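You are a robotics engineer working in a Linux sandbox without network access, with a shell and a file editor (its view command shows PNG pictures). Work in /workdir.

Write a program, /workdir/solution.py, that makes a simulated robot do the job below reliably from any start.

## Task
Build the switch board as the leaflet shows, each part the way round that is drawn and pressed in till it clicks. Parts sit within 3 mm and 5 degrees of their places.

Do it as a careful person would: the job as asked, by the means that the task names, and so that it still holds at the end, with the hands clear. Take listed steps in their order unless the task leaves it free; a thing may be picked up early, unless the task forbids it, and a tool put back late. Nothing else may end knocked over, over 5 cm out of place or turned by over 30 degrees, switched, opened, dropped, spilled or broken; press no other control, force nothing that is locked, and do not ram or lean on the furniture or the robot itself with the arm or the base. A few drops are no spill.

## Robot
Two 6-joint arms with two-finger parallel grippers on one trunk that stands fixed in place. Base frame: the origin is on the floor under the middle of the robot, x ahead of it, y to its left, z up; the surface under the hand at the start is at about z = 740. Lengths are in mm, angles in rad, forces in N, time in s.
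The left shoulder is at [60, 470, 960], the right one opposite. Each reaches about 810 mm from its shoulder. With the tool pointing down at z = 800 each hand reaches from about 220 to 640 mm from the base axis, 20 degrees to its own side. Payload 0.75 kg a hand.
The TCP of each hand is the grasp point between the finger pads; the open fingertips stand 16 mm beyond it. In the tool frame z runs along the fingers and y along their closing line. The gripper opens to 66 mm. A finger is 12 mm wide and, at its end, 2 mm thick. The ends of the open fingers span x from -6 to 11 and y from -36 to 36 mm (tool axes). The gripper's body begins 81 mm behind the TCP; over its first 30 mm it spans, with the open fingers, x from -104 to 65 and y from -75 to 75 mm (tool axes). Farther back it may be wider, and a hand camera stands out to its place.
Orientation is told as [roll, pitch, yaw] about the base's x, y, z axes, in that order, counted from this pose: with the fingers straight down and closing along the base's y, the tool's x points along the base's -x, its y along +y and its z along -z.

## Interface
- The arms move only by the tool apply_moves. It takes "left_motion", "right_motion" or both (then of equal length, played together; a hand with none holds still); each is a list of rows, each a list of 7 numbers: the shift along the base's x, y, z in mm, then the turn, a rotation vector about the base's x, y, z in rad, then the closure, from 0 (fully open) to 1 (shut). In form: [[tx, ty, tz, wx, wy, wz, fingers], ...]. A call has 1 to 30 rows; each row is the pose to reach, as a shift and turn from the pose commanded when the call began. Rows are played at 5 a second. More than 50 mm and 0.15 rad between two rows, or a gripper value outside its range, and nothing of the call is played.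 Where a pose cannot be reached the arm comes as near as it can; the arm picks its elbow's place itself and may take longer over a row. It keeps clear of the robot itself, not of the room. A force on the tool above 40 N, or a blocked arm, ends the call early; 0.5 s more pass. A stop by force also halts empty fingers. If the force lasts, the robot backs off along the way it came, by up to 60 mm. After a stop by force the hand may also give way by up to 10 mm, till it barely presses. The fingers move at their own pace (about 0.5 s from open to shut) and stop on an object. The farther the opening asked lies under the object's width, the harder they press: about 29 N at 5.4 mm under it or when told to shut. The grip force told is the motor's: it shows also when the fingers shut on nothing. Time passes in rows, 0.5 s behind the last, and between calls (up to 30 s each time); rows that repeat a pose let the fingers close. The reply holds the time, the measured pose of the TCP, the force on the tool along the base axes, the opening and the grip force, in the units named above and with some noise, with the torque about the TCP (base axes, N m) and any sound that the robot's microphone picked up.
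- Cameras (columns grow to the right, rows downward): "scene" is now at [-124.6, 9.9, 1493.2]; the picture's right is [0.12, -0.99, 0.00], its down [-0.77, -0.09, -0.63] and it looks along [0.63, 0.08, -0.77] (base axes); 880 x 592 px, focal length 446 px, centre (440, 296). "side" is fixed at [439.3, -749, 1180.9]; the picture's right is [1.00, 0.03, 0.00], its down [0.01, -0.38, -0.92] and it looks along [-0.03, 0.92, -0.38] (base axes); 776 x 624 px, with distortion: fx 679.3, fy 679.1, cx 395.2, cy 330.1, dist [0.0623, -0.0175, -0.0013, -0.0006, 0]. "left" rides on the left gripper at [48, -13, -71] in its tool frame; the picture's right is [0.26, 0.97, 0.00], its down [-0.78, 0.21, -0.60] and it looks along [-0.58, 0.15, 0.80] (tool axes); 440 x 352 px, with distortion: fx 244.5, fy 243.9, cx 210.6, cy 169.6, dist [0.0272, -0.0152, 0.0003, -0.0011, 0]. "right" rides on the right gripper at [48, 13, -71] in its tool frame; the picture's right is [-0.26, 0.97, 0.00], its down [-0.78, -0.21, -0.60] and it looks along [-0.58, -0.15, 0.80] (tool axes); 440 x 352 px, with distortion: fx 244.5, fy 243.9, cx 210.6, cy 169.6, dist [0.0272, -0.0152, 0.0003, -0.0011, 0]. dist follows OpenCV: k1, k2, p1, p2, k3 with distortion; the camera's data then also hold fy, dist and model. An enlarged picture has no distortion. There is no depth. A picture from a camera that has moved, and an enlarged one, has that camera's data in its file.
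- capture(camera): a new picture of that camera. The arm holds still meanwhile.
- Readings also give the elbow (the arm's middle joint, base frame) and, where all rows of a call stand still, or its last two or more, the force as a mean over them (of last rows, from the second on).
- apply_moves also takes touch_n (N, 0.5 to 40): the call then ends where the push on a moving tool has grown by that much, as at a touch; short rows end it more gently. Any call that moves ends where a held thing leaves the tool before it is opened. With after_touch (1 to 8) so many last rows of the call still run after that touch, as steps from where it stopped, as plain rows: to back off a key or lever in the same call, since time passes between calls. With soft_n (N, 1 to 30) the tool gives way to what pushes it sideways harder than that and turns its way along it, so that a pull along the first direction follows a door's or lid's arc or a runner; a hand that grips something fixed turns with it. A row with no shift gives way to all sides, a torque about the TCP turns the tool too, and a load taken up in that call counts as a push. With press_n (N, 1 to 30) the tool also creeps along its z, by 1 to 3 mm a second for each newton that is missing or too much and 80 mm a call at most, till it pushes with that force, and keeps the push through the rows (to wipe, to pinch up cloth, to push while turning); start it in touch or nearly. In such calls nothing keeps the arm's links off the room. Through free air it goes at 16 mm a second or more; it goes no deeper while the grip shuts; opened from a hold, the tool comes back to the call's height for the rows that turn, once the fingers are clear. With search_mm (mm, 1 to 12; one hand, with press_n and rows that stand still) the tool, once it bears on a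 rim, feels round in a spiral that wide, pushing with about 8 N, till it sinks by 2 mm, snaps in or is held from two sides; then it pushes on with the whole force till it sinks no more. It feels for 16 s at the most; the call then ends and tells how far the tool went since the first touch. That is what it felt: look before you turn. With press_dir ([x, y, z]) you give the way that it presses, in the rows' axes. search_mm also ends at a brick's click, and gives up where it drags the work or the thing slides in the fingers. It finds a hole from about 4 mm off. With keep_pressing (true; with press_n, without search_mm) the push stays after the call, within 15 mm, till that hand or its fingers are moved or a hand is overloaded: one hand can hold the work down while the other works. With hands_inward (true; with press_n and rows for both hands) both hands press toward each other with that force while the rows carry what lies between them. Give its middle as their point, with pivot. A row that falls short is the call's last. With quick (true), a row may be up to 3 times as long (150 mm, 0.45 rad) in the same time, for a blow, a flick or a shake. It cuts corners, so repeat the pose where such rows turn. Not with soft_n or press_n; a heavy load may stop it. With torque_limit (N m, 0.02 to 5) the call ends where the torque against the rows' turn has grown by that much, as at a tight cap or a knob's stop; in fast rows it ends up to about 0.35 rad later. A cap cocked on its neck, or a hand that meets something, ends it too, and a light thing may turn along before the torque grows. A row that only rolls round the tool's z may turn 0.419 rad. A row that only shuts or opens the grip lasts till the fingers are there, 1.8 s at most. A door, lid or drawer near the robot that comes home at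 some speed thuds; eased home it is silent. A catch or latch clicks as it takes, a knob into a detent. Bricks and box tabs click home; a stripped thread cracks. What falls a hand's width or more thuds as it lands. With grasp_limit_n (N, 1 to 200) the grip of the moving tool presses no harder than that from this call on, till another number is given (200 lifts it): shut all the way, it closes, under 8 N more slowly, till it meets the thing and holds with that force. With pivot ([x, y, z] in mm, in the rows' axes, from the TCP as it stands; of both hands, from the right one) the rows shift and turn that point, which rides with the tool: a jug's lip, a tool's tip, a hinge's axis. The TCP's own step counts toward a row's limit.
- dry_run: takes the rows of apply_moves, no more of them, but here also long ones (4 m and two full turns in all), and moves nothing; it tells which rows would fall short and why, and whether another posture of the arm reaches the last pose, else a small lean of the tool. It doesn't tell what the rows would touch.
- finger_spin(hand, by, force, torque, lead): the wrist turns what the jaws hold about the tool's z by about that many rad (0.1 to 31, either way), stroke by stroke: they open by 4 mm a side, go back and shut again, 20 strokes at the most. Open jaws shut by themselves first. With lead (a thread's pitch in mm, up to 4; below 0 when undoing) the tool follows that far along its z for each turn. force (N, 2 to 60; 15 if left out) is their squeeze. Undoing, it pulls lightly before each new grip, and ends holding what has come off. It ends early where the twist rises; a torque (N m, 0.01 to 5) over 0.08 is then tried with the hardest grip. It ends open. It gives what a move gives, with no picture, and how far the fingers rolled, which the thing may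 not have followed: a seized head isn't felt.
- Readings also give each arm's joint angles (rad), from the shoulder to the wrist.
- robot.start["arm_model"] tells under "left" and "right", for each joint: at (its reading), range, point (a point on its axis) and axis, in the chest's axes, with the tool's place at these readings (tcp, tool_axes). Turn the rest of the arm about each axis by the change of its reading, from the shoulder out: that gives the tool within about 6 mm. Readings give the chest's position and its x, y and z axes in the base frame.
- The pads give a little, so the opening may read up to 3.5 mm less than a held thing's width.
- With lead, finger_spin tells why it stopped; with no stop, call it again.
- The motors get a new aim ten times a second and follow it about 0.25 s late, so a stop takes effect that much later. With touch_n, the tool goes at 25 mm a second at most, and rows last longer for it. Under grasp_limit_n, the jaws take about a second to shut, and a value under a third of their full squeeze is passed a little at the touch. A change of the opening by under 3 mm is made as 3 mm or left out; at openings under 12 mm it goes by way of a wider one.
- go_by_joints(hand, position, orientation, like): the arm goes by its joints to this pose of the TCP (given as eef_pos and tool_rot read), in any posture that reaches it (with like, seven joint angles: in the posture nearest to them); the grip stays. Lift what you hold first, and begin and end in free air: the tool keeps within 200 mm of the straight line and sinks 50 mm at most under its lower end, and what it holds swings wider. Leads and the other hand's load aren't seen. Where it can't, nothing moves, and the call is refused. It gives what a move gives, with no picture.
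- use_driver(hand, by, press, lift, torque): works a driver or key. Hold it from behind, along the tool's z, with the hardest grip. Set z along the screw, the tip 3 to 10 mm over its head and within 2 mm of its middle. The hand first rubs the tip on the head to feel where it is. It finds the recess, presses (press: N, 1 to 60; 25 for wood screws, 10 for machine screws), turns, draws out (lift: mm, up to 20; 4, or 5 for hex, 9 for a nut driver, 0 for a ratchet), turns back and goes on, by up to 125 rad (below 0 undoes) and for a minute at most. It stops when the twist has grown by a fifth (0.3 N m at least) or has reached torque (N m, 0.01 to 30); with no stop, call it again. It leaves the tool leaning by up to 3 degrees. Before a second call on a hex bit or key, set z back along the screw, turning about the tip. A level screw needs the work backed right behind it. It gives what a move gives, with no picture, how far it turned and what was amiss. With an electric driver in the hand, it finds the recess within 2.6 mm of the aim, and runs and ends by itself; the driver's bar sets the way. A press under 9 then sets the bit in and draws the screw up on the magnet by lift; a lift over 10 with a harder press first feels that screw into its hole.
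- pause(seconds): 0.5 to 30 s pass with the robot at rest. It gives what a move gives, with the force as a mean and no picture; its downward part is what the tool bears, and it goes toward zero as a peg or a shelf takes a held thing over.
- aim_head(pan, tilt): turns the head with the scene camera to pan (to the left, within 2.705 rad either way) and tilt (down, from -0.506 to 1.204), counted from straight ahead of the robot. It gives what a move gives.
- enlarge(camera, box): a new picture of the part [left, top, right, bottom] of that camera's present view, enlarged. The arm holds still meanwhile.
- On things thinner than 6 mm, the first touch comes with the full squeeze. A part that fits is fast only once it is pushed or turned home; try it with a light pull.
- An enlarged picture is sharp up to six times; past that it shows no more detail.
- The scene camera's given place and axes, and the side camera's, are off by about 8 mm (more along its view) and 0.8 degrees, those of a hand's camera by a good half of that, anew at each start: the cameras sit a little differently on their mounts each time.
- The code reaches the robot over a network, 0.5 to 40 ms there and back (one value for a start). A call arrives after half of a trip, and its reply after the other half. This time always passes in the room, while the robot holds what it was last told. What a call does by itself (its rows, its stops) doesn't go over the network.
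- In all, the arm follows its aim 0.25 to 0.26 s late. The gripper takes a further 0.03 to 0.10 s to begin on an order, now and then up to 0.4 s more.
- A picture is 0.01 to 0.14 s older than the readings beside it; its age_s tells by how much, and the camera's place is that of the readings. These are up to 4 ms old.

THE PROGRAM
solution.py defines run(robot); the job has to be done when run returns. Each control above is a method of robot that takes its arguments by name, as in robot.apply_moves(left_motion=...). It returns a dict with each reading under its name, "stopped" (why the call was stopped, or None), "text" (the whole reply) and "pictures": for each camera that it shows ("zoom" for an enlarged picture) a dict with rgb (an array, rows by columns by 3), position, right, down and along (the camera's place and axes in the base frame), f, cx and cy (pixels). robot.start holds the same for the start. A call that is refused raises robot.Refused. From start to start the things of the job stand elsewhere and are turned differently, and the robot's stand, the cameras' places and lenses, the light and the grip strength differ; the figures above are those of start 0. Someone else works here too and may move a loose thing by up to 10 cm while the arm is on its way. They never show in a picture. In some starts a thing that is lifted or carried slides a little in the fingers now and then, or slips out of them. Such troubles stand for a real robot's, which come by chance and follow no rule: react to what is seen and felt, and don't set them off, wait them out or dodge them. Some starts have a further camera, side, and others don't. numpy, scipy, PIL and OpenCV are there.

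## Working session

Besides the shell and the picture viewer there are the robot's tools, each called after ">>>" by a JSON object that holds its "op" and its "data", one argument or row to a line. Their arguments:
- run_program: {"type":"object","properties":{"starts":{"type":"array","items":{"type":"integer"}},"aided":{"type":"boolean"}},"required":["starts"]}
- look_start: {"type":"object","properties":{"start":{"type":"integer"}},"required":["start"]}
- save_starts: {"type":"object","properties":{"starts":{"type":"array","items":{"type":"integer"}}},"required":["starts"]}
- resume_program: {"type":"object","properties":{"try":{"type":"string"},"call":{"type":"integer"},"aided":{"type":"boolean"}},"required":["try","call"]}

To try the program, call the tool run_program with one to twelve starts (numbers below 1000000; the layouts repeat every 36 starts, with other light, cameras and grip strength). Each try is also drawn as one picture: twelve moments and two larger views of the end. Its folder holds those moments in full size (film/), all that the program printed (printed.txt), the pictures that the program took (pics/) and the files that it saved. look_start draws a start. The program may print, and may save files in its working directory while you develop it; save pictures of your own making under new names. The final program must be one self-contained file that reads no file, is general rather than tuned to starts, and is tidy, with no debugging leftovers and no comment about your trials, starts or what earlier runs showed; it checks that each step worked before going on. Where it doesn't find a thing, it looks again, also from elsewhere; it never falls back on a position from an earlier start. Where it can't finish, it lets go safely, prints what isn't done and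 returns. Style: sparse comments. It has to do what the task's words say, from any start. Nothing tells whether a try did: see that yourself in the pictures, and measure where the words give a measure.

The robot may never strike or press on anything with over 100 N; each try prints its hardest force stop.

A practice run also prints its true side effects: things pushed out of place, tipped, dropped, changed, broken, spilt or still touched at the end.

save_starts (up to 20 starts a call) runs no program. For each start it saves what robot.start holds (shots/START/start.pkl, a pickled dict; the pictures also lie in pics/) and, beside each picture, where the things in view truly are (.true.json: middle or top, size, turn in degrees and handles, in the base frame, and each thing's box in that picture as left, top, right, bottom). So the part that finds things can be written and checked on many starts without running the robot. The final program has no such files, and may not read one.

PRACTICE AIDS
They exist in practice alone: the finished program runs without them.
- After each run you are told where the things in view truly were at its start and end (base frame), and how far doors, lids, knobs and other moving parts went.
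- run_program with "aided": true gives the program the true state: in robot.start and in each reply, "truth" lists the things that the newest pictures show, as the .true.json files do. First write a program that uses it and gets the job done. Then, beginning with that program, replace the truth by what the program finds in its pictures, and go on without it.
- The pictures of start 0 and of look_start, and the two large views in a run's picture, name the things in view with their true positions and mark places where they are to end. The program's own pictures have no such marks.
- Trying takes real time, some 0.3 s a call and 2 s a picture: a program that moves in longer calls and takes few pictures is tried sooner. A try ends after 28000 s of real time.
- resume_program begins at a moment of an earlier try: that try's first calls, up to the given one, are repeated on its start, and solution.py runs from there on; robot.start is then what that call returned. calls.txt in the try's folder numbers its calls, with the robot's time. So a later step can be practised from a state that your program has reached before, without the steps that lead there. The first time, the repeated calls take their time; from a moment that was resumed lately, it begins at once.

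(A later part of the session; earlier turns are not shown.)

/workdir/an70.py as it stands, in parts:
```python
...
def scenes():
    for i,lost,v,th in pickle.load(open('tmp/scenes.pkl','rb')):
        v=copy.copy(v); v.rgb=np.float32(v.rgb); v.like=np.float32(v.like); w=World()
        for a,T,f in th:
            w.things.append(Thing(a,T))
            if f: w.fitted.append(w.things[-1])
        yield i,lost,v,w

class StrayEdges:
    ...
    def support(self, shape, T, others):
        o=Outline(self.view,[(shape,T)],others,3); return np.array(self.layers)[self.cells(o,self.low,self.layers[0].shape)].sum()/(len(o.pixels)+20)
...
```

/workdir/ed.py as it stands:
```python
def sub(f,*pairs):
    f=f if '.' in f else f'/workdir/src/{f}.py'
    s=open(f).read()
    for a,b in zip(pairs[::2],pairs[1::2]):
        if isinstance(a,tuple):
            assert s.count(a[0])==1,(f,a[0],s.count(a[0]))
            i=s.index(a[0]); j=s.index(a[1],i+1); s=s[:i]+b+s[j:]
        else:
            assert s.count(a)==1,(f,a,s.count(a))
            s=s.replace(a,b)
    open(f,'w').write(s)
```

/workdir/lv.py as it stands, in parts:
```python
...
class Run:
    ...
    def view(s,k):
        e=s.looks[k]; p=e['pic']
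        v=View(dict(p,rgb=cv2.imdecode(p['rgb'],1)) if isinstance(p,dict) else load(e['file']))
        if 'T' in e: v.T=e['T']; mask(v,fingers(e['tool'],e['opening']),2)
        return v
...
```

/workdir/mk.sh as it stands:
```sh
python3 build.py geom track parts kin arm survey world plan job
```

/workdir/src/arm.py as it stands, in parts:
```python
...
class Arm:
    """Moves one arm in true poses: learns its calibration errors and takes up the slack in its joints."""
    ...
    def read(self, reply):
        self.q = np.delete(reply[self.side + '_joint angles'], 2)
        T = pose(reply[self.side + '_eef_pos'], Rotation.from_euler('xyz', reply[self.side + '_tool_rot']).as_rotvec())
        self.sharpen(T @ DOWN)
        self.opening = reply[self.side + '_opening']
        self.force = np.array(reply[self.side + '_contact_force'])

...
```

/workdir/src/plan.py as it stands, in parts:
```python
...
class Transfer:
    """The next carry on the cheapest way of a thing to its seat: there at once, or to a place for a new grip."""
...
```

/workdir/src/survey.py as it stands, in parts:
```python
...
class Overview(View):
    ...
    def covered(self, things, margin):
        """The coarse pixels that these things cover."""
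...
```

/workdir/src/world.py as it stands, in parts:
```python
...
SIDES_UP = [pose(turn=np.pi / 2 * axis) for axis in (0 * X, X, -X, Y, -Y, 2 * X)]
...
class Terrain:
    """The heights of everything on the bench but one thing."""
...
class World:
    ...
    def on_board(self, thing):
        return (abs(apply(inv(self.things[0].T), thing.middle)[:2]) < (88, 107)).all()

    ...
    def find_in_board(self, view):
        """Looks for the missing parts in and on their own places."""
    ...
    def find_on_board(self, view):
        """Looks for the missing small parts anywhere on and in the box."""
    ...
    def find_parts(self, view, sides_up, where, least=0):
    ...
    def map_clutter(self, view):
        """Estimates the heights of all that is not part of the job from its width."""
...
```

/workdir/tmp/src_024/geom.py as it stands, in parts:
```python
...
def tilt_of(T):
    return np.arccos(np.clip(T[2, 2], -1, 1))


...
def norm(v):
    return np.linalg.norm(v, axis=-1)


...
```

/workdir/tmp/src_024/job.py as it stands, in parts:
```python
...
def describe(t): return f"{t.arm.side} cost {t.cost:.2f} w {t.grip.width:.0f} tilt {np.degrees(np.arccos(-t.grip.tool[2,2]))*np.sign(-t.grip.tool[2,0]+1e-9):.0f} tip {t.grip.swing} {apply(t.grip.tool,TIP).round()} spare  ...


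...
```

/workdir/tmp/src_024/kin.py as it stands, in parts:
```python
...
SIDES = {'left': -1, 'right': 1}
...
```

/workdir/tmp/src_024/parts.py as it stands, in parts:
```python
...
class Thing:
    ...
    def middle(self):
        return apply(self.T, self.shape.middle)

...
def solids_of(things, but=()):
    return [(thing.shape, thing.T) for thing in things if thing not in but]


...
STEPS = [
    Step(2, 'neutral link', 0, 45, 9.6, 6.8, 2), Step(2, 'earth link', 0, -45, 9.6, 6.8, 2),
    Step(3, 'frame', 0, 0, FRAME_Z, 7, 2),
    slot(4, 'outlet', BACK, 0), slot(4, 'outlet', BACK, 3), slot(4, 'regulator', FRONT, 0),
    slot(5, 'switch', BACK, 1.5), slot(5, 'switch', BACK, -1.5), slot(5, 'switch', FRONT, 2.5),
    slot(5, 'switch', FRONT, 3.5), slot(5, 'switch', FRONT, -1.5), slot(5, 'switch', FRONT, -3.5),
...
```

```bash
cd /workdir && export OMP_NUM_THREADS=1 OPENBLAS_NUM_THREADS=1 && python3 - <<'E'
from ed import sub
sub('world','''            found = [thing for thing in found if thing.quality > 0.24 and self.on_board(thing)]
            self.things += sorted(found, key=lambda thing: thing.quality * edges.support(thing, others) ** 2)[-1:]
''','''            support = {thing: edges.support(thing, others) for thing in found
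                       if thing.quality > 0.24 and self.on_board(thing) and not self.is_mirage(thing)}
            found = [thing for thing in support if support[thing] > 0.33]
            print('  on board', [(t.kind, round(t.quality, 2), round(support[t], 2), t.middle.round().tolist()) for t in found])  # DEV
            self.things += sorted(found, key=lambda thing: thing.quality * support[thing] ** 2)[-1:]
''',
'''    def forget(self, thing):''','''    def is_mirage(self, thing):
        return sum(norm(thing.middle - mirage.middle) < 8 for mirage in self.mirages) > 1

    def forget(self, thing):''',
'''        twice = [a for a, b in itertools.combinations(self.mirages, 2) if norm(a.middle - b.middle) < 8]
        where = where & ~view.covered(solids_of(twice), 3)
''','''        where = where & ~view.covered(solids_of(filter(self.is_mirage, self.mirages)), 3)
''',
'''        self.things += [thing for thing in found if thing.quality > least * (0.6 if 'link' in thing.kind else 1)]
''','''        for thing in found:
            if thing.quality > max(least, 0.25 * self.on_board(thing)) * (0.6 if 'link' in thing.kind else 1):
                self.things.append(thing)
''',
'''        if not first:
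            self.find_in_board(view)
''','''        if not first:
            self.find_in_board(view)
            self.find_on_board(view)
''',
'''        self.find_in_board(view)
        self.find_parts(view, SIDES_UP, ~''','''        self.find_in_board(view)
        self.find_on_board(view)
        self.find_parts(view, SIDES_UP, ~''')
E
cat > an71.py <<'E'
from an67 import *
import io,contextlib
exec(open('an70.py').read().split('class StrayEdges')[0])
for i,lost,v,w in scenes():
    box=w.things[0].T; before=len(w.things); t0=time.time()
    with contextlib.redirect_stdout(io.StringIO()): w.find_in_board(v); n1=len(w.things); w.find_on_board(v)
    print(i,lost[:8],'in' if n1>before else '', [(t.kind[:6],round(float(t.quality),2),(t.middle-box[:3,3]).round().astype(int).tolist(),round(np.degrees(tilt_of(t.T)))) for t in w.things[before:]],f'{time.time()-t0:.0f}s')
E
python3 an71.py
```

```text
0 fuse bas  [('fuse b', 0.57, [40, -59, 70], 19)] 4s
1 fuse bas in [('fuse b', 0.48, [43, -56, 56], 1)] 0s
2 knob in [('knob', 0.53, [-46, 0, 76], 1)] 0s
3 fuse bas  [] 2s
4 regulato  [('regula', 0.37, [-39, 41, 76], 1)] 4s
5 fuse car  [] 1s
7 knob  [('knob', 0.52, [-40, -46, 66], 1)] 2s
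8 fuse bas  [] 3s
9 fuse car  [('fuse c', 0.3, [-6, 22, 72], 151)] 1s
11 regulato  [] 3s
12 switch in [('switch', 0.6, [46, -36, 65], 8)] 3s
13 switch in [('switch', 0.56, [45, -36, 66], 10)] 3s
14 neon  [('neon', 0.71, [47, -82, 64], 21)] 3s
15 earth li  [('earth ', 0.34, [-38, -16, 21], 4)] 2s
16 fuse car in [('fuse c', 0.5, [45, -57, 72], 2)] 0s
17 knob  [('knob', 0.28, [-19, -6, 74], 2)] 2s
18 knob  [('knob', 0.32, [-19, -5, 73], 1)] 3s
19 knob  [('knob', 0.29, [-19, -6, 74], 2)] 3s
```

```bash
cd /workdir && cat src/plan.py && cat pl1.py
```

```text
from world import *


# ---------------------------------------------------------------- choosing grips

HOVER, EASE = 35.0, 11.0
REGRIP_COST = 1.0
SWING = 0.09
TILTS = np.radians([-55, -48, -44, -40, -30, -15, 0, 15, 30, 40, 48, 55, 62])
Handle = collections.namedtuple('Handle', 'x y heading width z room cost skew', defaults=[None])


def handles(kind):
    """Pairs of faces or corners to hold. Room is the free length along faces, skew the offset of corners on the pads."""
    across = np.pi / 2
    if kind == 'frame':
        return ([Handle(0, 0, across, 11.4, 2.5, 45, 0)] +
                [Handle(x, y, across, 18.1, -3.7, 8, 1) for x, y in ((74, 67.5), (74, 0), (-74, 0))] +
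                [Handle(x, y, 0, 13.9, -3.7, 8, 1.2) for x in (-ROW, ROW) for y in (-95, 95)])
    if kind == 'cover':
        return ([Handle(0, y, across, 43.9, -3.5, 0, 0.3) for y in (-16, 16)] +
                [Handle(77.5, y, across, 19, -3.5, 12, 0.5 + y / 200) for y in (0, 67.5)] +
                [Handle(-77.5, y, across, 19, -3.5, 0, 0.6) for y in (-15, 15)] +
                [Handle(x, y, 0, 15.3, -3.5, 0, 0.8 if min(x, y) > 0 else 1.1) for x in (-ROW, ROW) for y in (-98.3, 98.3)])
    if kind == 'knob':
        return [Handle(0, 0, 0, 29.5, 3.5, 0, 0, 0)]
    length, width = (SHAPES[kind].high - SHAPES[kind].low)[:2]
    z = 8.5 if 'link' in kind else 10.5 if kind == 'fuse carrier' else 21
    found = [Handle(0, 0, 0, width, z, max(length / 2 - 9, 0), 0.1 * (width > length + 5)),
             Handle(0, 0, across, length, z, max(width / 2 - 9, 0), 0.1 * (length > width + 5) + 0.5 * (kind == 'fuse base'))]
    diagonal = np.hypot(length, width)
    for side, (twisted, cost) in itertools.product((-1, 1), ((0, 4), (0.14, 11)) if 'link' in kind else [(0, 4)]):
        heading = side * (np.arctan2(length, width) + twisted * np.sign(width - length))
        found.append(Handle(0, 0, heading, diagonal * np.cos(twisted), z - 5 * twisted, 0, cost, diagonal / 2 * twisted))
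    return found


class Grip:
    """A pose of the tool in a part's axes."""

    def __init__(self, tool, tilt, width, cost, by_corners, swing):
        self.tool = tool @ pose(TIP, swing * X) @ pose(-TIP)
        self.tilt, self.width, self.cost, self.square = tilt, width, cost + 15 * abs(swing), not (by_corners or swing)
        self.swing = swing  # DEV
        self.opening, self.squeeze = min(width + 10, 66), 9 if by_corners else 200
        self.fingers = finger_points(self.opening)

    def fits(self, shape):
        return all(shape.distance(apply(self.tool, points)).min() > room for points, room in ((self.fingers, 1), (HAND_POINTS, 6)))


@functools.cache
def grips(kind):
    shape, found = SHAPES[kind], []
    for x, y, heading, width, z, room, cost, skew in handles(kind):
        by_corners = skew is not None and kind != 'knob'
        when_fallen = [] if by_corners or shape.radius > 60 else np.radians([-135, -90, 90, 135])
        for tilt, turn, slide in itertools.product([*TILTS, *when_fallen], (0, np.pi), {0, room, -room}):
            if slide * tilt <= 0 and not (by_corners and (tilt > 1 or skew > 10 * np.sin(tilt) ** 2)):
                ahead = slide if skew is None else np.sign(tilt) * (6 * np.sin(tilt) ** 2 + 0.8 * skew)
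                height = z + (5 * abs(np.sin(tilt)) if abs(tilt) < 2 else 2)
                tip = apply(flat(x, y, height, heading + turn), ahead * X)
                price = cost + 0.3 * abs(slide) / max(room, 13) + 0.25 * tilt ** 2 + (abs(tilt) > 1.2)
                may_swing = skew is None and shape.radius < 60 and 0.5 < abs(tilt) < 1.2 and abs(slide) == room
                for swing in (0, SWING, -SWING) if may_swing else [0]:
                    found.append(Grip(hand(tip, heading + turn, tilt), tilt, width, price, by_corners, swing))
    return [grip for grip in found if grip.fits(shape)]


def blindness(shape, grip):
    """How badly the hand's camera sees a held part: a small one only from above, or a large one only edge-on."""
    eye = apply(grip.tool, CAMERA)
    if shape.radius > 60:
        return 5 * np.exp(-(eye[2] / 30) ** 2)
    beside = np.maximum(np.abs(eye[:2]) - shape.high[:2], 0)
    return np.exp(-5 * norm(beside) / max(eye[2] - shape.high[2], 1))


def sameness(tools, tried):
    """How much each tool pose is like those that were tried."""
    misses = np.array(tools)[:, None] - np.reshape(tried, (-1, 4, 4))
    return np.exp(-np.square(misses)[..., :3, :3].sum((2, 3)) / 0.3).sum(1)


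def strain(arm, tools):
    """How awkward each tool pose is for an arm; infinite where it, or the way down to it, is out of reach."""
    q, spare = arm.solve(np.array([tools, raised(tools, HOVER)]))
    spare = spare.min(0)
    margin = np.minimum(q - Q_LOW, Q_HIGH - q)[..., 3:].min((0, -1))
    margin = np.minimum(margin, np.minimum(q[..., 4] - 0.25, 2.8 - q[..., 2]).min(0))
    cost = 4 * np.exp(-np.maximum(spare, 0) / 9) + np.exp(-np.maximum(margin, 0) / 0.12) + 0.06 * q[0, ..., 3] ** 2
    return np.where((spare > 2) & (margin > 0.05) & (np.abs(q[0] - q[1]).max(-1) < 0.5), cost, np.inf)


def crowding(terrain, fingers, body):
    """How near the fingers and the hand come to other things; infinite where they would touch."""
    free = (terrain.clearance(fingers, 0) > 0.5) & (terrain.clearance(body, 4) > 5)
    near = np.clip(-terrain.clearance(fingers, 4) / 4, 0, 1) + np.clip(1 - terrain.clearance(body, 12) / 14, 0, 1.5)
    return np.where(free, 0.7 * near, np.inf)


def hold_costs(arms, terrain, poses, options, lean=0, ease=0):
    """Cost of holding a part at each pose with each arm and grip. To reach it, the hand may lean up to an angle."""
    poses, columns = np.array(poses), []
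    for arm in arms:
        tools = poses[:, None] @ np.array([grip.tool for grip in options])
        spare, share = arm.solve(tools)[1], np.zeros(tools.shape[:2])
        for i, k in np.argwhere((spare > -160 * lean) & (spare < ease)):
            tools[i, k], angle = arm.lean(tools[i, k], poses[i, :3, 3], ease)
            share[i, k] = angle / lean
        costs = strain(arm, tools) + np.where(share <= 1, 3 * share + 9 * share ** 2, np.inf)
        for grip, column, held in zip(options, costs.T, tools.swapaxes(0, 1)):
            rows = np.isfinite(column)
            column[rows] += crowding(terrain, *(apply_each(held[rows], points) for points in (grip.fingers, HAND_POINTS)))
            columns.append(column + grip.cost / 2)
    return np.transpose(columns)


class Transfer:
    """The next carry on the cheapest way of a thing to its seat: there at once, or to a place for a new grip."""

    def __init__(self, arms, terrain, thing, seat, step, regrip=True):
        options, turns = grips(thing.kind), symmetries(thing.kind)
        starts, goals = ([T @ turn for turn in turns] for T in (thing.T, seat))
        lean, ease, final = 0.23 * (not thing.large), EASE * (not thing.large), len(goals)
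        taking = hold_costs(arms, terrain, starts, options, 0 if thing.upright else 0.65 * lean)
        levels = (0.7 * step.release, 0), (step.release, 0.8), (step.entry - 3, 2)
        leaving = np.min([hold_costs(arms, terrain, raised(goals, height), options, lean, ease) + price
                          for height, price in levels], 0)
        failed = [turn @ tool for turn in turns for tool in step.failed_grips]
        stale = np.tile(sameness([grip.tool for grip in options], failed), len(arms))
        blind = np.tile([blindness(thing.shape, grip) for grip in options], len(arms))
        steep = np.tile([grip.tilt > 0.9 and thing.shape.radius > 25 for grip in options], len(arms))
        taking += stale / 2
        leaving += stale + (0.4 + 0.8 * len(step.failed_grips)) * blind + 0.6 * steep
        if regrip and (taking.min(0) + leaving.min(0)).min() > leaving.min() + REGRIP_COST + 0.4:
            places = terrain.free_places(thing, SIDES_UP[:1] if tilt_of(thing.T) < 0.6 else SIDES_UP[:5])
            if places:
                holding, onward = hold_costs(arms, terrain, places, options), leaving.min(0)
                for _ in range(3):
                    staging = holding + (holding + stale / 2 + onward).min(1, keepdims=True) + REGRIP_COST
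                    onward = np.minimum(onward, staging.min(0))
                goals, leaving = goals + places, np.vstack([leaving, staging])
        total = taking.min(0) + leaving.min(0)
        best = total.argmin()
        self.thing, self.cost, self.terrain = thing, total[best], terrain
        self.arm, self.grip = arms[best // len(options)], options[best % len(options)]
        self.start, self.goal = starts[taking[:, best].argmin()], goals[leaving[:, best].argmin()]
        self.final, self.in_reach = leaving[:, best].argmin() < final, np.isfinite(taking).any()

    def refuge(self):
        """A place to set the thing down when it cannot go to its goal."""
        places = self.terrain.free_places(self.thing, SIDES_UP[:1 if tilt_of(self.start) < 0.6 else 6])
        places = [T for T in places if norm((T - self.goal)[:2, 3]) > 50]
        costs = hold_costs([self.arm], self.terrain, places, [self.grip]) if places else np.inf
        return self.start if self.thing.upright or np.isinf(np.min(costs)) else places[costs.argmin()]


def pressing_poses(kind):
    """Tool poses in a part's axes that push on it evenly, each with its opening."""
    top = {'frame': 11.7, 'cover': 0, 'regulator': 28.4, 'switch': 29.4, 'bell push': 31.5}.get(kind, SHAPES[kind].high[2])
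    for heading, tilt in itertools.product(np.arange(24) * np.pi / 12, TILTS):
        along_x, along_y = abs(np.sin(heading)) + 1e-6, abs(np.cos(heading)) + 1e-6
        spread = {'regulator': 11, 'fuse base': min(17.5 / along_x, 8 / along_y), 'cover': 14.5 / along_x}.get(kind, 0)
        if spread < 30:
            tip = apply(flat(0, 0, top + 5 * abs(np.sin(tilt)), heading), 5 * np.cos(tilt) * np.sign(tilt) * X)
            yield hand(tip, heading, tilt), max(2 * spread - 1.4, 0), tilt ** 2 + 0.1 * tilt + 0.8 * (kind == 'fuse base' and spread * along_x < 16)


def plan_press(arms, terrain, step, seat):
    """The arm, the tool pose in the part's axes and the opening that suit best to press a part home."""
    tools, openings, costs = map(np.array, zip(*pressing_poses(step.kind)))
    placed_tools = raised(seat, 2) @ tools
    tips = np.array([apply(raised(T, 1), finger_points(opening)) for T, opening in zip(placed_tools, openings)])
    costs += crowding(terrain, tips, apply_each(placed_tools, HAND_POINTS))
    costs += 1.5 * sameness(tools, step.presses)
    totals = np.array([costs + strain(arm, placed_tools) + 3 * np.exp(-np.maximum(spare, 0) / 15)
                       + 0.1 * np.abs(q - arm.q).max(1) + 0.6 * arm.parked
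                       for arm in arms for q, spare in [arm.solve(placed_tools)]])
    if np.isinf(totals.min()):
        raise Setback(f'no hand can press the {step.kind}')
    which, best = divmod(totals.argmin(), len(tools))
    return arms[which], tools[best], openings[best]


def route(arm, terrain, goal, points):
    """Joint targets that lift the hand, take it across at the lowest safe level and lower it to the goal."""
    for level in range(790, 1090, 20):
        start, end = (raised(T, max(0, level - apply(T, TIP)[2])) for T in (arm.tool, goal))
        rise, over = arm.line(arm.q, start), arm.solve(end)[0]
        across = np.linspace(rise[-1], over, int(np.abs((over - rise[-1]) * (2, 2, 1.5, 1, 1, 1)).max() / 0.13) + 2)
        tips = np.array([apply(arm.tool_at(q), TIP) for q in across])
        dip = np.maximum(np.linspace(*tips[[0, -1], 2], len(tips)) - tips[:, 2], 0)
        across[:, 1] -= dip / norm(tips[:, :2] - shoulder(arm.side)[:2])
        room = terrain.clearance(np.array([apply(arm.tool_at(q), points) for q in across]), 12)
        if room.min() > 20:
            corners = [[q, q] if apply(T, TIP)[2] < level - 5 else [] for q, T in ((rise[-1], arm.tool), (over, goal))]
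            return rise + corners[0] + list(across[1:]) + corners[1] + arm.line(over, goal, 22)
    raise Setback('there is no free way for the hand')
from bundle import *
from plan import *
import time
def mkarm(side,w):
    a=Arm.__new__(Arm); a.side=side; a.errors=np.zeros(18); a.errors[6:8]=w.offset; a.parked=False; a.q=np.zeros(6); return a
def describe(t):
    g=t.grip; T=t.goal@g.tool; q,sp=t.arm.solve(T); q0,sp0=t.arm.solve(t.start@g.tool)
    tilt=np.degrees(np.arccos(-g.tool[2,2]))*np.sign(-g.tool[2,0]+1e-9)
    return f"{t.arm.side[0]} {t.cost:.1f} w{g.width:.0f} t{tilt:.0f}{"~" if g.swing else ""} s{sp0:.0f},{sp:.0f}{'' if t.final else ' stage'}"
def world(s):
    w=pickle.load(open(f'tmp/w{s}.pkl','rb'))
    for t in w.things: t.shape=SHAPES[t.kind]
    return w
if __name__=='__main__':
  for s in map(int,sys.argv[1:]):
    w=world(s); arms=[mkarm(k,w) for k in SIDES]; box=w.things[0]; t0=time.time(); n=0; out=''
    for st in STEPS:
        seat=box.T@st.place; c=[t for t in w.loose if t.kind==st.kind]
        if not c: continue
        th=min(c,key=lambda t:Transfer(arms,Terrain(w,t),t,seat,st,False).cost); d=[]
        for k in range(5):
            t=Transfer(arms,Terrain(w,th),th,seat,st); n+=1; d.append(t); th.T=t.goal
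            if t.final or not np.isfinite(t.cost): break
        th.T=seat
        try: a,tool,o=plan_press(arms,Terrain(w,th),st,seat); sp=a.solve(seat@tool)[1]; pr=f' P{np.degrees(np.arccos(-tool[2,2])):.0f} s{sp:.0f}'
        except Setback: sp,pr=-1,' NOPRESS'
        if d[-1].cost>2 or d[0].cost>4 or sp<20: out+=f'\n   {st.kind} {st.place[:2,3].round()}: '+' > '.join(map(describe,d))+pr
        w.fitted.append(th)
    print('==',s,(box.T[:2,3]-w.offset).round(),'carries',n,round(time.time()-t0),out,flush=True)
```

```bash
cd /workdir && cat src/arm.py src/geom.py src/kin.py
```

```text
from kin import *


# ---------------------------------------------------------------- one arm

DOWN = pose(turn=np.pi * Y)
JOINT_STIFFNESS = np.array([43, 265, 227, 78, 37, 10.4]) * 1000.0
JOINT_SAG = np.array([23.3, 6.07, 2.58, 12.5, 26.2, 96]) / 1e6
JOINT_SLACK = np.array([2.5, 11, 5, 2.2, 4, 2.5]) / 1000
HAND_WEIGHT, ELBOW_WEIGHT = 5.8, 3.3
SHIFTS = np.mgrid[-5:5.1:0.25, -5:5.1:0.25, -9:1.1:0.25].reshape(3, -1).T
LEANS = np.mgrid[-19:20, -7:8, :1].reshape(3, -1).T / 70
LEANING = np.array([pose(turn=turn) for turn in LEANS])
FIRST_DOUBT = np.diag(np.repeat([0.035, 0.035, 12, 0.015, 1, 0.008], 3) ** 2)


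class Setback(Exception):
    """A step did not work out and has to be tried afresh."""


class Listener:
    """Passes calls on to the robot, and counts the parts that were heard to click in and not to pop out again."""

    def __init__(self, robot):
        self.robot, self.start, self.clicks = robot, robot.start, 0

    def call(self, control, **arguments):
        try:
            reply = getattr(self.robot, control)(**arguments)
        except self.robot.Refused as refusal:
            raise Setback(f'{control} was refused: {refusal}')
        for line in reply['text'].splitlines():
            if line.startswith('heard'):
                self.clicks += line.count('snap') - line.count('pop')
                print('   ', line)  # DEV
        CLOCK[0] = reply.get('time_s', CLOCK[0])  # DEV
        return reply


def gap(goal, T, point=(0, 0, 0)):
    """Shift of a point and turn, both along the base axes, that take T to goal."""
    return np.r_[apply(goal, point) - apply(T, point), rotvec(goal @ inv(T))]


def between(A, B, share):
    T = pose(turn=share * rotvec(B @ inv(A))) @ A
    T[:3, 3] = A[:3, 3] + share * (B - A)[:3, 3]
    return T


class Arm:
    """Moves one arm in true poses: learns its calibration errors and takes up the slack in its joints."""

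    def __init__(self, robot, side):
        self.robot, self.side = robot, side
        self.parked, self.suspect = False, True
        self.unlearn()
        self.read(robot.start)
        self.anchor()
        self.closure = 1 - min(self.opening, 66) / 66
        self.camera = View(robot.start['pictures'][side])
        self.told_mount = inv(forward(side, self.q)) @ self.camera.told
        self.mount, self.mount_score = self.told_mount, 0.3

    def read(self, reply):
        self.q = np.delete(reply[self.side + '_joint angles'], 2)
        T = pose(reply[self.side + '_eef_pos'], Rotation.from_euler('xyz', reply[self.side + '_tool_rot']).as_rotvec())
        self.sharpen(T @ DOWN)
        self.opening = reply[self.side + '_opening']
        self.force = np.array(reply[self.side + '_contact_force'])

    def sharpen(self, T):
        """Refines the rounded joint readings with a reading of the tool's pose."""
        scale = np.repeat([0.15, 0.0007], 3)
        A = np.vstack([jacobian(self.side, self.q) / scale[:, None], np.eye(6) / 0.0015])
        miss = np.r_[gap(T, forward(self.side, self.q)) / scale, np.zeros(6)]
        self.q = self.q + np.linalg.lstsq(A, miss, rcond=None)[0]

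    def tool_at(self, q):
        e = self.errors
        foot = pose(shoulder(self.side))
        return foot @ pose(e[6:9], e[9:12]) @ inv(foot) @ forward(self.side, q + e[:6]) @ pose(e[12:15], e[15:])

    def solve(self, T):
        """Joint readings for true tool poses, and the spare reach."""
        e = self.errors
        foot = pose(shoulder(self.side))
        local = foot @ inv(pose(e[6:9], e[9:12])) @ inv(foot) @ T @ inv(pose(e[12:15], e[15:]))
        q, spare = inverse(self.side, local, Q_HIGH[1] + e[1])
        return q - e[:6], spare

    def solve_near(self, T, like):
        q = self.solve(T)[0] + self.errors[:6]
        postures = [posture - self.errors[:6] for posture in (q, np.r_[q[:3], q[3] + np.pi, -q[4], q[5] + np.pi])]
        return like + min((wrap(posture - like) for posture in postures), key=lambda change: np.abs(change).sum())

    @property
    def tool(self):
        return self.tool_at(self.q)

    def sensitivity(self):
        T, base = self.tool, np.eye(6)
        base[:3, 3:] = np.cross(np.eye(3), T[:3, 3] - shoulder(self.side)).T
        return np.c_[jacobian(self.side, self.q + self.errors[:6]), base, np.kron(np.eye(2), T[:3, :3])]

    def unlearn(self):
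        self.errors, self.doubt = np.zeros(18), FIRST_DOUBT

    def learn(self, true_tool, cov):
        """Updates the joint, base and tool errors from one measured pose of the tool."""
        prior = self.errors
        for _ in range(3):
            H = self.sensitivity()
            gain = self.doubt @ H.T @ np.linalg.inv(H @ self.doubt @ H.T + cov + np.diag(np.repeat([0.6, 0.003], 3) ** 2))
            self.errors = prior + gain @ (gap(true_tool, self.tool) + H @ (self.errors - prior))
        self.doubt = self.doubt - gain @ H @ self.doubt + 2e-4 * FIRST_DOUBT

    def give(self, q):
        """How far the joints sag under the arm's weight, and how far friction keeps them behind their aim."""
        torque = -HAND_WEIGHT * jacobian(self.side, q, -145 * Z)[2]
        torque[1] += ELBOW_WEIGHT * (UPPER_ARM[0] * np.cos(q[1]) + UPPER_ARM[2] * np.sin(q[1]))
        slack = JOINT_SLACK.copy()
        slack[1] += 1e-6 * abs(torque[1])
        return torque * JOINT_SAG, slack

    def anchor(self):
        self.aim, self.way = self.q - self.give(self.q)[0], np.zeros(6)

    def follow(self, path, opening=None, force=(0, 0, 0), free=True, **options):
        """Plays a list of joint targets, each led by sag and slack and by the spring of the given force."""
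        if opening is not None:
            self.closure = float(np.clip(1 - opening / 66, 0, 1))
        aims, before = [], self.q
        for q in path:
            moving = np.abs(q - before) > 0.001
            self.way, before = np.where(moving, np.sign(q - before), self.way), np.where(moving, q, before)
            sag, slack = self.give(q)
            spring = np.array(force, float) @ jacobian(self.side, q, TIP)[:3] / JOINT_STIFFNESS
            aims.append(np.clip(q - sag + self.way * slack + spring, Q_LOW, Q_HIGH))
        rows = []
        for a, b in zip([self.aim] + aims, aims):
            for count in itertools.count(int(np.abs(b - a).max() / 0.25) + 1):
                line = np.linspace(a, b, count + 1)
                poses = [forward(self.side, q) for q in line]
                steps = np.array([gap(B, A) for A, B in zip(poses, poses[1:])])
                if norm(steps[:, :3]).max() < 45 and norm(steps[:, 3:]).max() < 0.145:
                    break
            rows += list(line[1:])
        last = norm(steps[-1, :3]) + 200 * norm(steps[-1, 3:])
        rows += rows[-1:] * (4 if last > 12 else 2 if last > 2 else 1)
        start = self.q
        for k in range(0, len(rows), 30):
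            origin = forward(self.side, self.aim)
            self.aim = rows[k:k + 30][-1]
            self.play([gap(forward(self.side, q), origin) for q in rows[k:k + 30]], **options)
        LOG.append(dict(side=self.side, goal=path[-1], aim=self.aim, way=self.way, q=self.q, start=start, free=free, tool=self.tool, force=self.force, push=force, tag=TAG[0]))  # DEV
        if free:
            self.correct_aim(start)

    def correct_aim(self, start):
        """Corrects the reckoned aim of the motors by where the joints came to rest in free air."""
        sag, slack = self.give(self.q)
        lead = self.aim + sag - self.q
        moved = (self.q - start) * self.way > 0.002
        self.aim = self.aim + 0.6 * (np.where(moved, np.sign(self.way) * slack, np.clip(lead, -slack, slack)) - lead)

    def play(self, rows, **options):
        motion = [[*map(float, row), self.closure] for row in rows]
        reply = self.robot.call('apply_moves', **{self.side + '_motion': motion}, **options)
        self.read(reply)
        if reply['stopped'] or ('out of reach' in reply['text'] and np.abs(self.q - self.aim).max() > 0.15):
            self.anchor()
            print([l for l in reply['text'].splitlines() if 'reach' in l], self.q, TAG[0])  # DEV
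            raise Setback(reply['stopped'] or 'a pose was out of reach')

    def line(self, start, goal, step=30.0):
        """Joint targets on the straight way from the given joint angles to a tool pose."""
        A = self.tool_at(start)
        miss = gap(goal, A)
        count = int(max(norm(miss[:3]) / step, norm(miss[3:]) / 0.12)) + 1
        path = [start]
        for k in range(count):
            path.append(self.solve_near(between(A, goal, (k + 1) / count), path[-1]))
        return path[1:]

    def move(self, goal, step=30.0, **options):
        self.follow(self.line(self.q, goal, step), **options)

    def lift(self, height, step=8.0):
        self.move(raised(self.tool, height), step)

    def lean(self, goal, pivot, ease):
        """Leans a tool pose about a point by as little as brings it within reach, if it can with some mm of ease.

        Gives the pose and the angle, which is infinite where no lean will do."""
        leaning = pose(pivot) @ LEANING @ pose(-pivot) @ goal
        spare = self.solve(leaning)[1]
        best = np.where(spare > 2.5, np.hypot(norm(LEANS * (100, 150, 0)), np.maximum(ease - spare, 0)), np.inf).argmin()
        return leaning[best], norm(LEANS[best]) if spare[best] > 2.5 else np.inf

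    def within_reach(self, goal, pivot, ease=0):
        tool, angle = self.lean(goal, pivot, ease)
        if np.isinf(angle):
            raise Setback('the place is out of reach with this grip')
        return tool

    def shift(self, point, wanted, free):
        """Moves a point of the tool by a few mm. Turns are too coarse for that, and so is turning the shoulder back."""
        start, (sag, slack) = self.q, self.give(self.q)
        per_mm = np.linalg.pinv(jacobian(self.side, self.aim))[:, :3]
        lead = self.aim + sag - start + SHIFTS @ per_mm.T
        miss = wanted - (lead - np.clip(lead, -slack, slack)) @ jacobian(self.side, start + self.errors[:6], point)[:3].T
        best = np.argmin(miss ** 2 @ (1, 1, 0.5) + SHIFTS ** 2 @ (0.02, 0.02, 0) - 1000 * np.minimum(lead[:, 1], 0))
        self.aim, self.way = self.aim + per_mm @ SHIFTS[best], np.clip(lead[best] / slack, -1, 1)
        before = apply(self.tool, point)  # DEV
        self.play([np.r_[SHIFTS[best], 0, 0, 0]] * 2)
        LOG.append(dict(side=self.side, shift=SHIFTS[best], wanted=wanted, expected=wanted - miss[best], got=apply(self.tool, point) - before, lead=lead[best].copy(), aim=self.aim, q=self.q, start=start, free=free, tool=self.tool, force=self.force, tag=TAG[0]))  # DEV
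        if free:
            self.correct_aim(start)

    def sink(self, point, goal, rim):
        """Lowers a point of the tool to a place step by step, and tells whether it got there.

        From the height of the rim on, it expects a touch and gives way to the sides."""
        stalls, at = 0, apply(self.tool, point)
        while stalls < 2 and at[2] > goal[2] + 0.6:
            wanted = (goal - at) * (at[2] > rim - 1)
            wanted[2] = -min(np.clip((at[2] - rim) / 2.5, 1.8, 4), at[2] - goal[2] + 0.3)
            self.shift(point, wanted, at[2] + wanted[2] > rim + 2)
            before, at = at, apply(self.tool, point)
            stalls = stalls + 1 if before[2] - at[2] < 0.4 else 0
            if TAG[0] == 'insert': print('   sink', (at - (*goal[:2], rim)).round(1))  # DEV
        return at[2] < goal[2] + 1.2

    def push(self, over, force):
        """Bears down with a force on the vertical through a pose, leading against the wrist's pull toward the shoulder."""
        outward = unit((over[:3, 3] - shoulder(self.side)) * (1, 1, 0))
        target = pose(0.17 * max(force - 4, 0) * outward) @ raised(over, gap(self.tool, over, TIP)[2] - 0.7)
        self.follow([self.solve_near(target, self.q)], force=-force * Z, free=False)

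    def grip(self, opening, **options):
        self.closure = float(np.clip(1 - opening / 66, 0, 1))
        self.play(np.zeros((2, 6)), **options)

    def look(self, things=(), margin=5):
        """A picture of the hand camera's whole view, or enlarged on some things."""
        size = self.camera.size
        half = middle = size / 2
        if things:
            self.camera.T = self.tool @ self.mount
            points = np.vstack([apply(T, lattice(shape.low - margin, shape.high + margin)) for shape, T in things])
            pixels = np.clip(self.camera.project(points), 0, size)
            half = max((np.ptp(pixels, axis=0) / size).max(), 0.2) * size / 2
            middle = np.clip((pixels.min(0) + pixels.max(0)) / 2, half, size - half)
        box = np.r_[middle - half, middle + half].tolist()
        view = View(self.robot.call('enlarge', camera=self.side, box=box)['pictures']['zoom'])
        view.rgb *= np.clip(200 / np.percentile(view.rgb[::4, ::4], 98), 1, 1.7)
        self.sharpen(view.told @ inv(self.told_mount))
        view.T = self.tool @ self.mount
        mask(view, fingers(self.tool, self.opening), 2)
        LOG.append(dict(side=self.side, pic=1, T=view.T, tool=self.tool, q=self.q, opening=self.opening, tag=TAG[0], time=CLOCK[0]))  # DEV
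        return view

    def calibrate_camera(self):
        """Finds the true mount of the hand camera from the outline of the open fingers."""
        view = self.look()
        view.hidden[:] = 0
        whole, ends = ([finger(side, length, self.opening) for side in (-1, 1)] for length in (70, 36))
        tool, shape = flat(0, 0, 1000) @ DOWN, Shape(*whole).tracing(*ends)
        view.T = tool @ self.told_mount
        fit = max((search(view, [(shape, np.eye(4))], pose(depth * view.T[:3, 2]) @ tool, np.repeat([8, 0.006], 3), 55)
                   for depth in (-16, -8, 0, 8, 16)), key=lambda f: f.score)
        print('camera', self.side, round(fit.score, 2))  # DEV
        if fit.score > self.mount_score:
            self.mount, self.mount_score = inv(fit.T) @ view.T, fit.score

    def locate(self, things, movable, hidden):
        """Takes a picture, and learns from the known things in it where the hand truly is.

        A large correction is taken only from a good fit, and not from the movable things."""
        view = self.look()
        mask(view, fingers(self.tool, self.opening) + hidden)
        H, pivot = self.sensitivity(), pose(self.tool[:3, 3])
        for doubt, marks, others, least, points in ((self.doubt, things + movable, [], 0.3, 40),
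                                                    (self.doubt + 0.1 * FIRST_DOUBT, things, movable, 0.47, 120)):
            spread = H @ doubt @ H.T + np.diag(np.repeat([1.5, 0.007], 3) ** 2)
            sigma = 1.5 * np.sqrt(np.diag(spread))
            reach = np.clip(2.5 * norm(sigma[:3]), 10, 80)
            fit = search(view, placed(inv(pivot), marks), pivot, sigma, reach, others, 2 + int(reach / 10))
            seen = pivot @ inv(fit.T) @ self.tool
            miss = gap(seen, self.tool)
            print('locate', self.side, round(fit.score, 2), fit.count, round(reach), miss[:3].round(1), np.degrees(miss[3:]).round(1))  # DEV
            likely = miss @ np.linalg.solve(spread + 4 * fit.cov, miss) < 30 or fit.score * (fit.count > 600) > 0.6
            if fit.score > least and fit.score * fit.count > points and likely:
                self.doubt = doubt
                self.learn(seen, 4 * fit.cov)
                break
        view.T = self.tool @ self.mount
        mask(view, fingers(self.tool, self.opening), 2)
        LOG[-1]['after'] = self.tool  # DEV
        return view


LOG, TAG, CLOCK = [], [None], [0]  # DEV
def dump(): import pickle; pickle.dump(LOG, open('log.pkl', 'wb'))  # DEV
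import collections
import copy
import functools
import itertools

import cv2
import numpy as np
from scipy.optimize import linear_sum_assignment
from scipy.spatial import ConvexHull
from scipy.spatial.transform import Rotation

BENCH_Z = 740.0
BATTEN_Z = BENCH_Z + 14
X, Y, Z = np.eye(3)


# ---------------------------------------------------------------- poses

def pose(shift=(0, 0, 0), turn=(0, 0, 0)):
    T = np.eye(4)
    T[:3, :3] = cv2.Rodrigues(np.array(turn, float))[0]
    T[:3, 3] = shift
    return T


def flat(x, y, z, yaw=0.0):
    return pose((x, y, z), (0, 0, yaw))


def raised(T, height):
    return pose(height * Z) @ T


def inv(T):
    out = np.eye(4)
    out[:3, :3] = T[:3, :3].T
    out[:3, 3] = -T[:3, :3].T @ T[:3, 3]
    return out


def apply(T, points):
    return np.asarray(points, float) @ T[:3, :3].T + T[:3, 3]


def apply_each(poses, points):
    poses = np.float32(poses)
    return np.float32(points) @ poses[:, :3, :3].transpose(0, 2, 1) + poses[:, None, :3, 3]


def rotvec(T):
    return Rotation.from_matrix(T[:3, :3]).as_rotvec()


def twist(T):
    return np.r_[T[:3, 3], rotvec(T)]


def yaw_of(T):
    return np.arctan2(T[1, 0] - T[0, 1], T[0, 0] + T[1, 1])


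def tilt_of(T):
    return np.arccos(np.clip(T[2, 2], -1, 1))


def wrap(angle, period=2 * np.pi):
    return (angle + period / 2) % period - period / 2


def norm(v):
    return np.linalg.norm(v, axis=-1)


def unit(v):
    return v / np.maximum(norm(v), 1e-9)[..., None]
from parts import *


# ---------------------------------------------------------------- arm kinematics

SIDES = {'left': -1, 'right': 1}
UPPER_ARM, FOREARM, HAND = np.array([59.55, 0, 300]), 300.0, 199.8
Q_LOW = np.array([-3.05, -1.81, 0.26, -3.05, -1.83, -3.05])
Q_HIGH = np.array([3.05, 1.2217, 3.10, 3.05, 2.19, 3.05])


def shoulder(side):
    return np.array([60.0, -470.0 * SIDES[side], 960.0])


def chain(side, q):
    """Tool pose, and a point and the axis of each joint."""
    s = SIDES[side]
    T, points, axes = np.eye(4), [], []
    for offset, axis, angle in zip((shoulder(side), 0 * Z, UPPER_ARM, FOREARM * Z, 0 * Z, 0 * Z),
                                   (s * Z, Y, Y, s * Z, Y, s * Z), q):
        T = T @ pose(offset, axis * angle)
        points.append(T[:3, 3])
        axes.append(T[:3, :3] @ axis)
    return T @ pose(HAND * Z), np.array(points), np.array(axes)


def forward(side, q):
    return chain(side, q)[0]


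def jacobian(side, q, point=(0, 0, 0)):
    T, points, axes = chain(side, q)
    return np.c_[np.cross(axes, apply(T, point) - points), axes].T


def inverse(side, T, lift_limit):
    """Joint angles for tool poses, and the spare reach of the wrist in mm."""
    s = SIDES[side]
    x, y, high = np.moveaxis(T[..., :3, 3] - HAND * T[..., :3, 2] - shoulder(side), -1, 0)
    heading, out = np.arctan2(y, x), np.hypot(x, y)
    upper, bend = norm(UPPER_ARM), np.arctan2(UPPER_ARM[0], UPPER_ARM[2])
    elbow_out, elbow_high = upper * np.sin(lift_limit + bend), upper * np.cos(lift_limit + bend)
    limit = np.where(high > 2 * elbow_high, np.sqrt(np.maximum((upper + FOREARM) ** 2 - high ** 2, 1)),
                     elbow_out + np.sqrt(np.maximum(FOREARM ** 2 - (high - elbow_high) ** 2, 1)))
    spare, out = limit - out, np.minimum(out, limit - 0.5)
    span = np.clip(np.hypot(out, high), 10, upper + FOREARM - 0.01)
    lift = np.arctan2(out, high) - np.arccos((upper ** 2 + span ** 2 - FOREARM ** 2) / (2 * upper * span)) - bend
    elbow = np.arccos((span ** 2 - upper ** 2 - FOREARM ** 2) / (2 * upper * FOREARM)) + bend
    h, pitch = heading[..., None], (lift + elbow)[..., None]
    outward = np.cos(h) * T[..., 0, :3] + np.sin(h) * T[..., 1, :3]
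    a = np.cos(pitch) * outward - np.sin(pitch) * T[..., 2, :3]
    b = np.cos(h) * T[..., 1, :3] - np.sin(h) * T[..., 0, :3]
    c = np.sin(pitch) * outward + np.cos(pitch) * T[..., 2, :3]
    return np.stack([s * heading, lift, elbow, s * np.arctan2(b[..., 2], a[..., 2]),
                     np.arccos(np.clip(c[..., 2], -1, 1)), s * np.arctan2(c[..., 1], -c[..., 0])], -1), spare
```

```bash
cd /workdir && export OMP_NUM_THREADS=1 OPENBLAS_NUM_THREADS=1 && cat > an72.py <<'E'
from an67 import *
import io,contextlib
exec(open('an70.py').read().split('class StrayEdges')[0])
def mk(side):
    a=Arm.__new__(Arm); a.side=side; a.errors=np.zeros(18); a.parked=False; a.q=np.zeros(6); return a
arms=[mk(s) for s in SIDES]
for i,lost,v,w in scenes():
    box=w.things[0].T; before=len(w.things); t0=time.time()
    with contextlib.redirect_stdout(io.StringIO()): w.find_in_board(v); n1=len(w.things); w.find_on_board(v)
    w.map_clutter(v)
    for t in w.things[before:]:
        st=[s for s in STEPS if s.kind==t.kind and not any(norm((f.T-box@s.place)[:3,3])<3 for f in w.fitted)][0]
        c=Transfer(arms,Terrain(w,t),t,box@st.place,st)
        print(i,t.kind,box[:2,3].round(),describe(c) if np.isfinite(c.cost) else ('none',c.in_reach))
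E
python3 an72.py; sh mk.sh; python3 fake.py 3 1 | tail -3
```

```text
0 fuse base [599.  21.] right cost 3.08 w 22 tilt -48 tip 0.09 [13.  0. 25.] spare 48,13 FINAL
1 fuse base [606.  96.] ('none', np.False_)
2 knob [550.  34.] left cost 0.12 w 30 tilt 30 tip 0 [1. 0. 6.] spare 66,65 FINAL
4 regulator [500.  50.] left cost 0.04 w 44 tilt 15 tip 0 [ 0.  0. 22.] spare 101,63 FINAL
7 knob [500.  50.] left cost 0.11 w 30 tilt 15 tip 0 [0. 0. 5.] spare 38,77 FINAL
9 fuse carrier [551.  99.] ('none', np.False_)
12 switch [613.  40.] right cost 11.61 w 22 tilt 55 tip -0.09 [-13.   0.  25.] spare -5,45 stage [390. 128.]
13 switch [617.  31.] right cost 9.43 w 22 tilt -48 tip 0.09 [13.  0. 25.] spare -1,56 stage [412.  48.]
14 neon [611.  76.] right cost 10.51 w 22 tilt -55 tip 0.09 [-13.   0.  25.] spare 20,-13 FINAL
15 earth link [602.  39.] left cost 23.81 w 52 tilt -15 tip 0 [-0.  0. 10.] spare -15,229 stage [392. 444.]
16 fuse carrier [610.  90.] left cost 5.36 w 14 tilt -55 tip -0.09 [ 7.  0. 15.] spare 6,9 FINAL
17 knob [502. 145.] left cost 0.04 w 30 tilt 15 tip 0 [-0.  0.  5.] spare 78,91 FINAL
18 knob [502. 145.] left cost 0.04 w 30 tilt 15 tip 0 [-0.  0.  5.] spare 91,91 FINAL
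19 knob [502. 145.] left cost 0.04 w 30 tilt 15 tip 0 [-0.  0.  5.] spare 77,91 FINAL
MB 288 cpu 147 t 1221.1
not done: [] 0
1221.1000000000945
```

```bash
cd /workdir && rm -rf tmp/src_027 && cp -r src tmp/src_027
```

```text
(no output)
```

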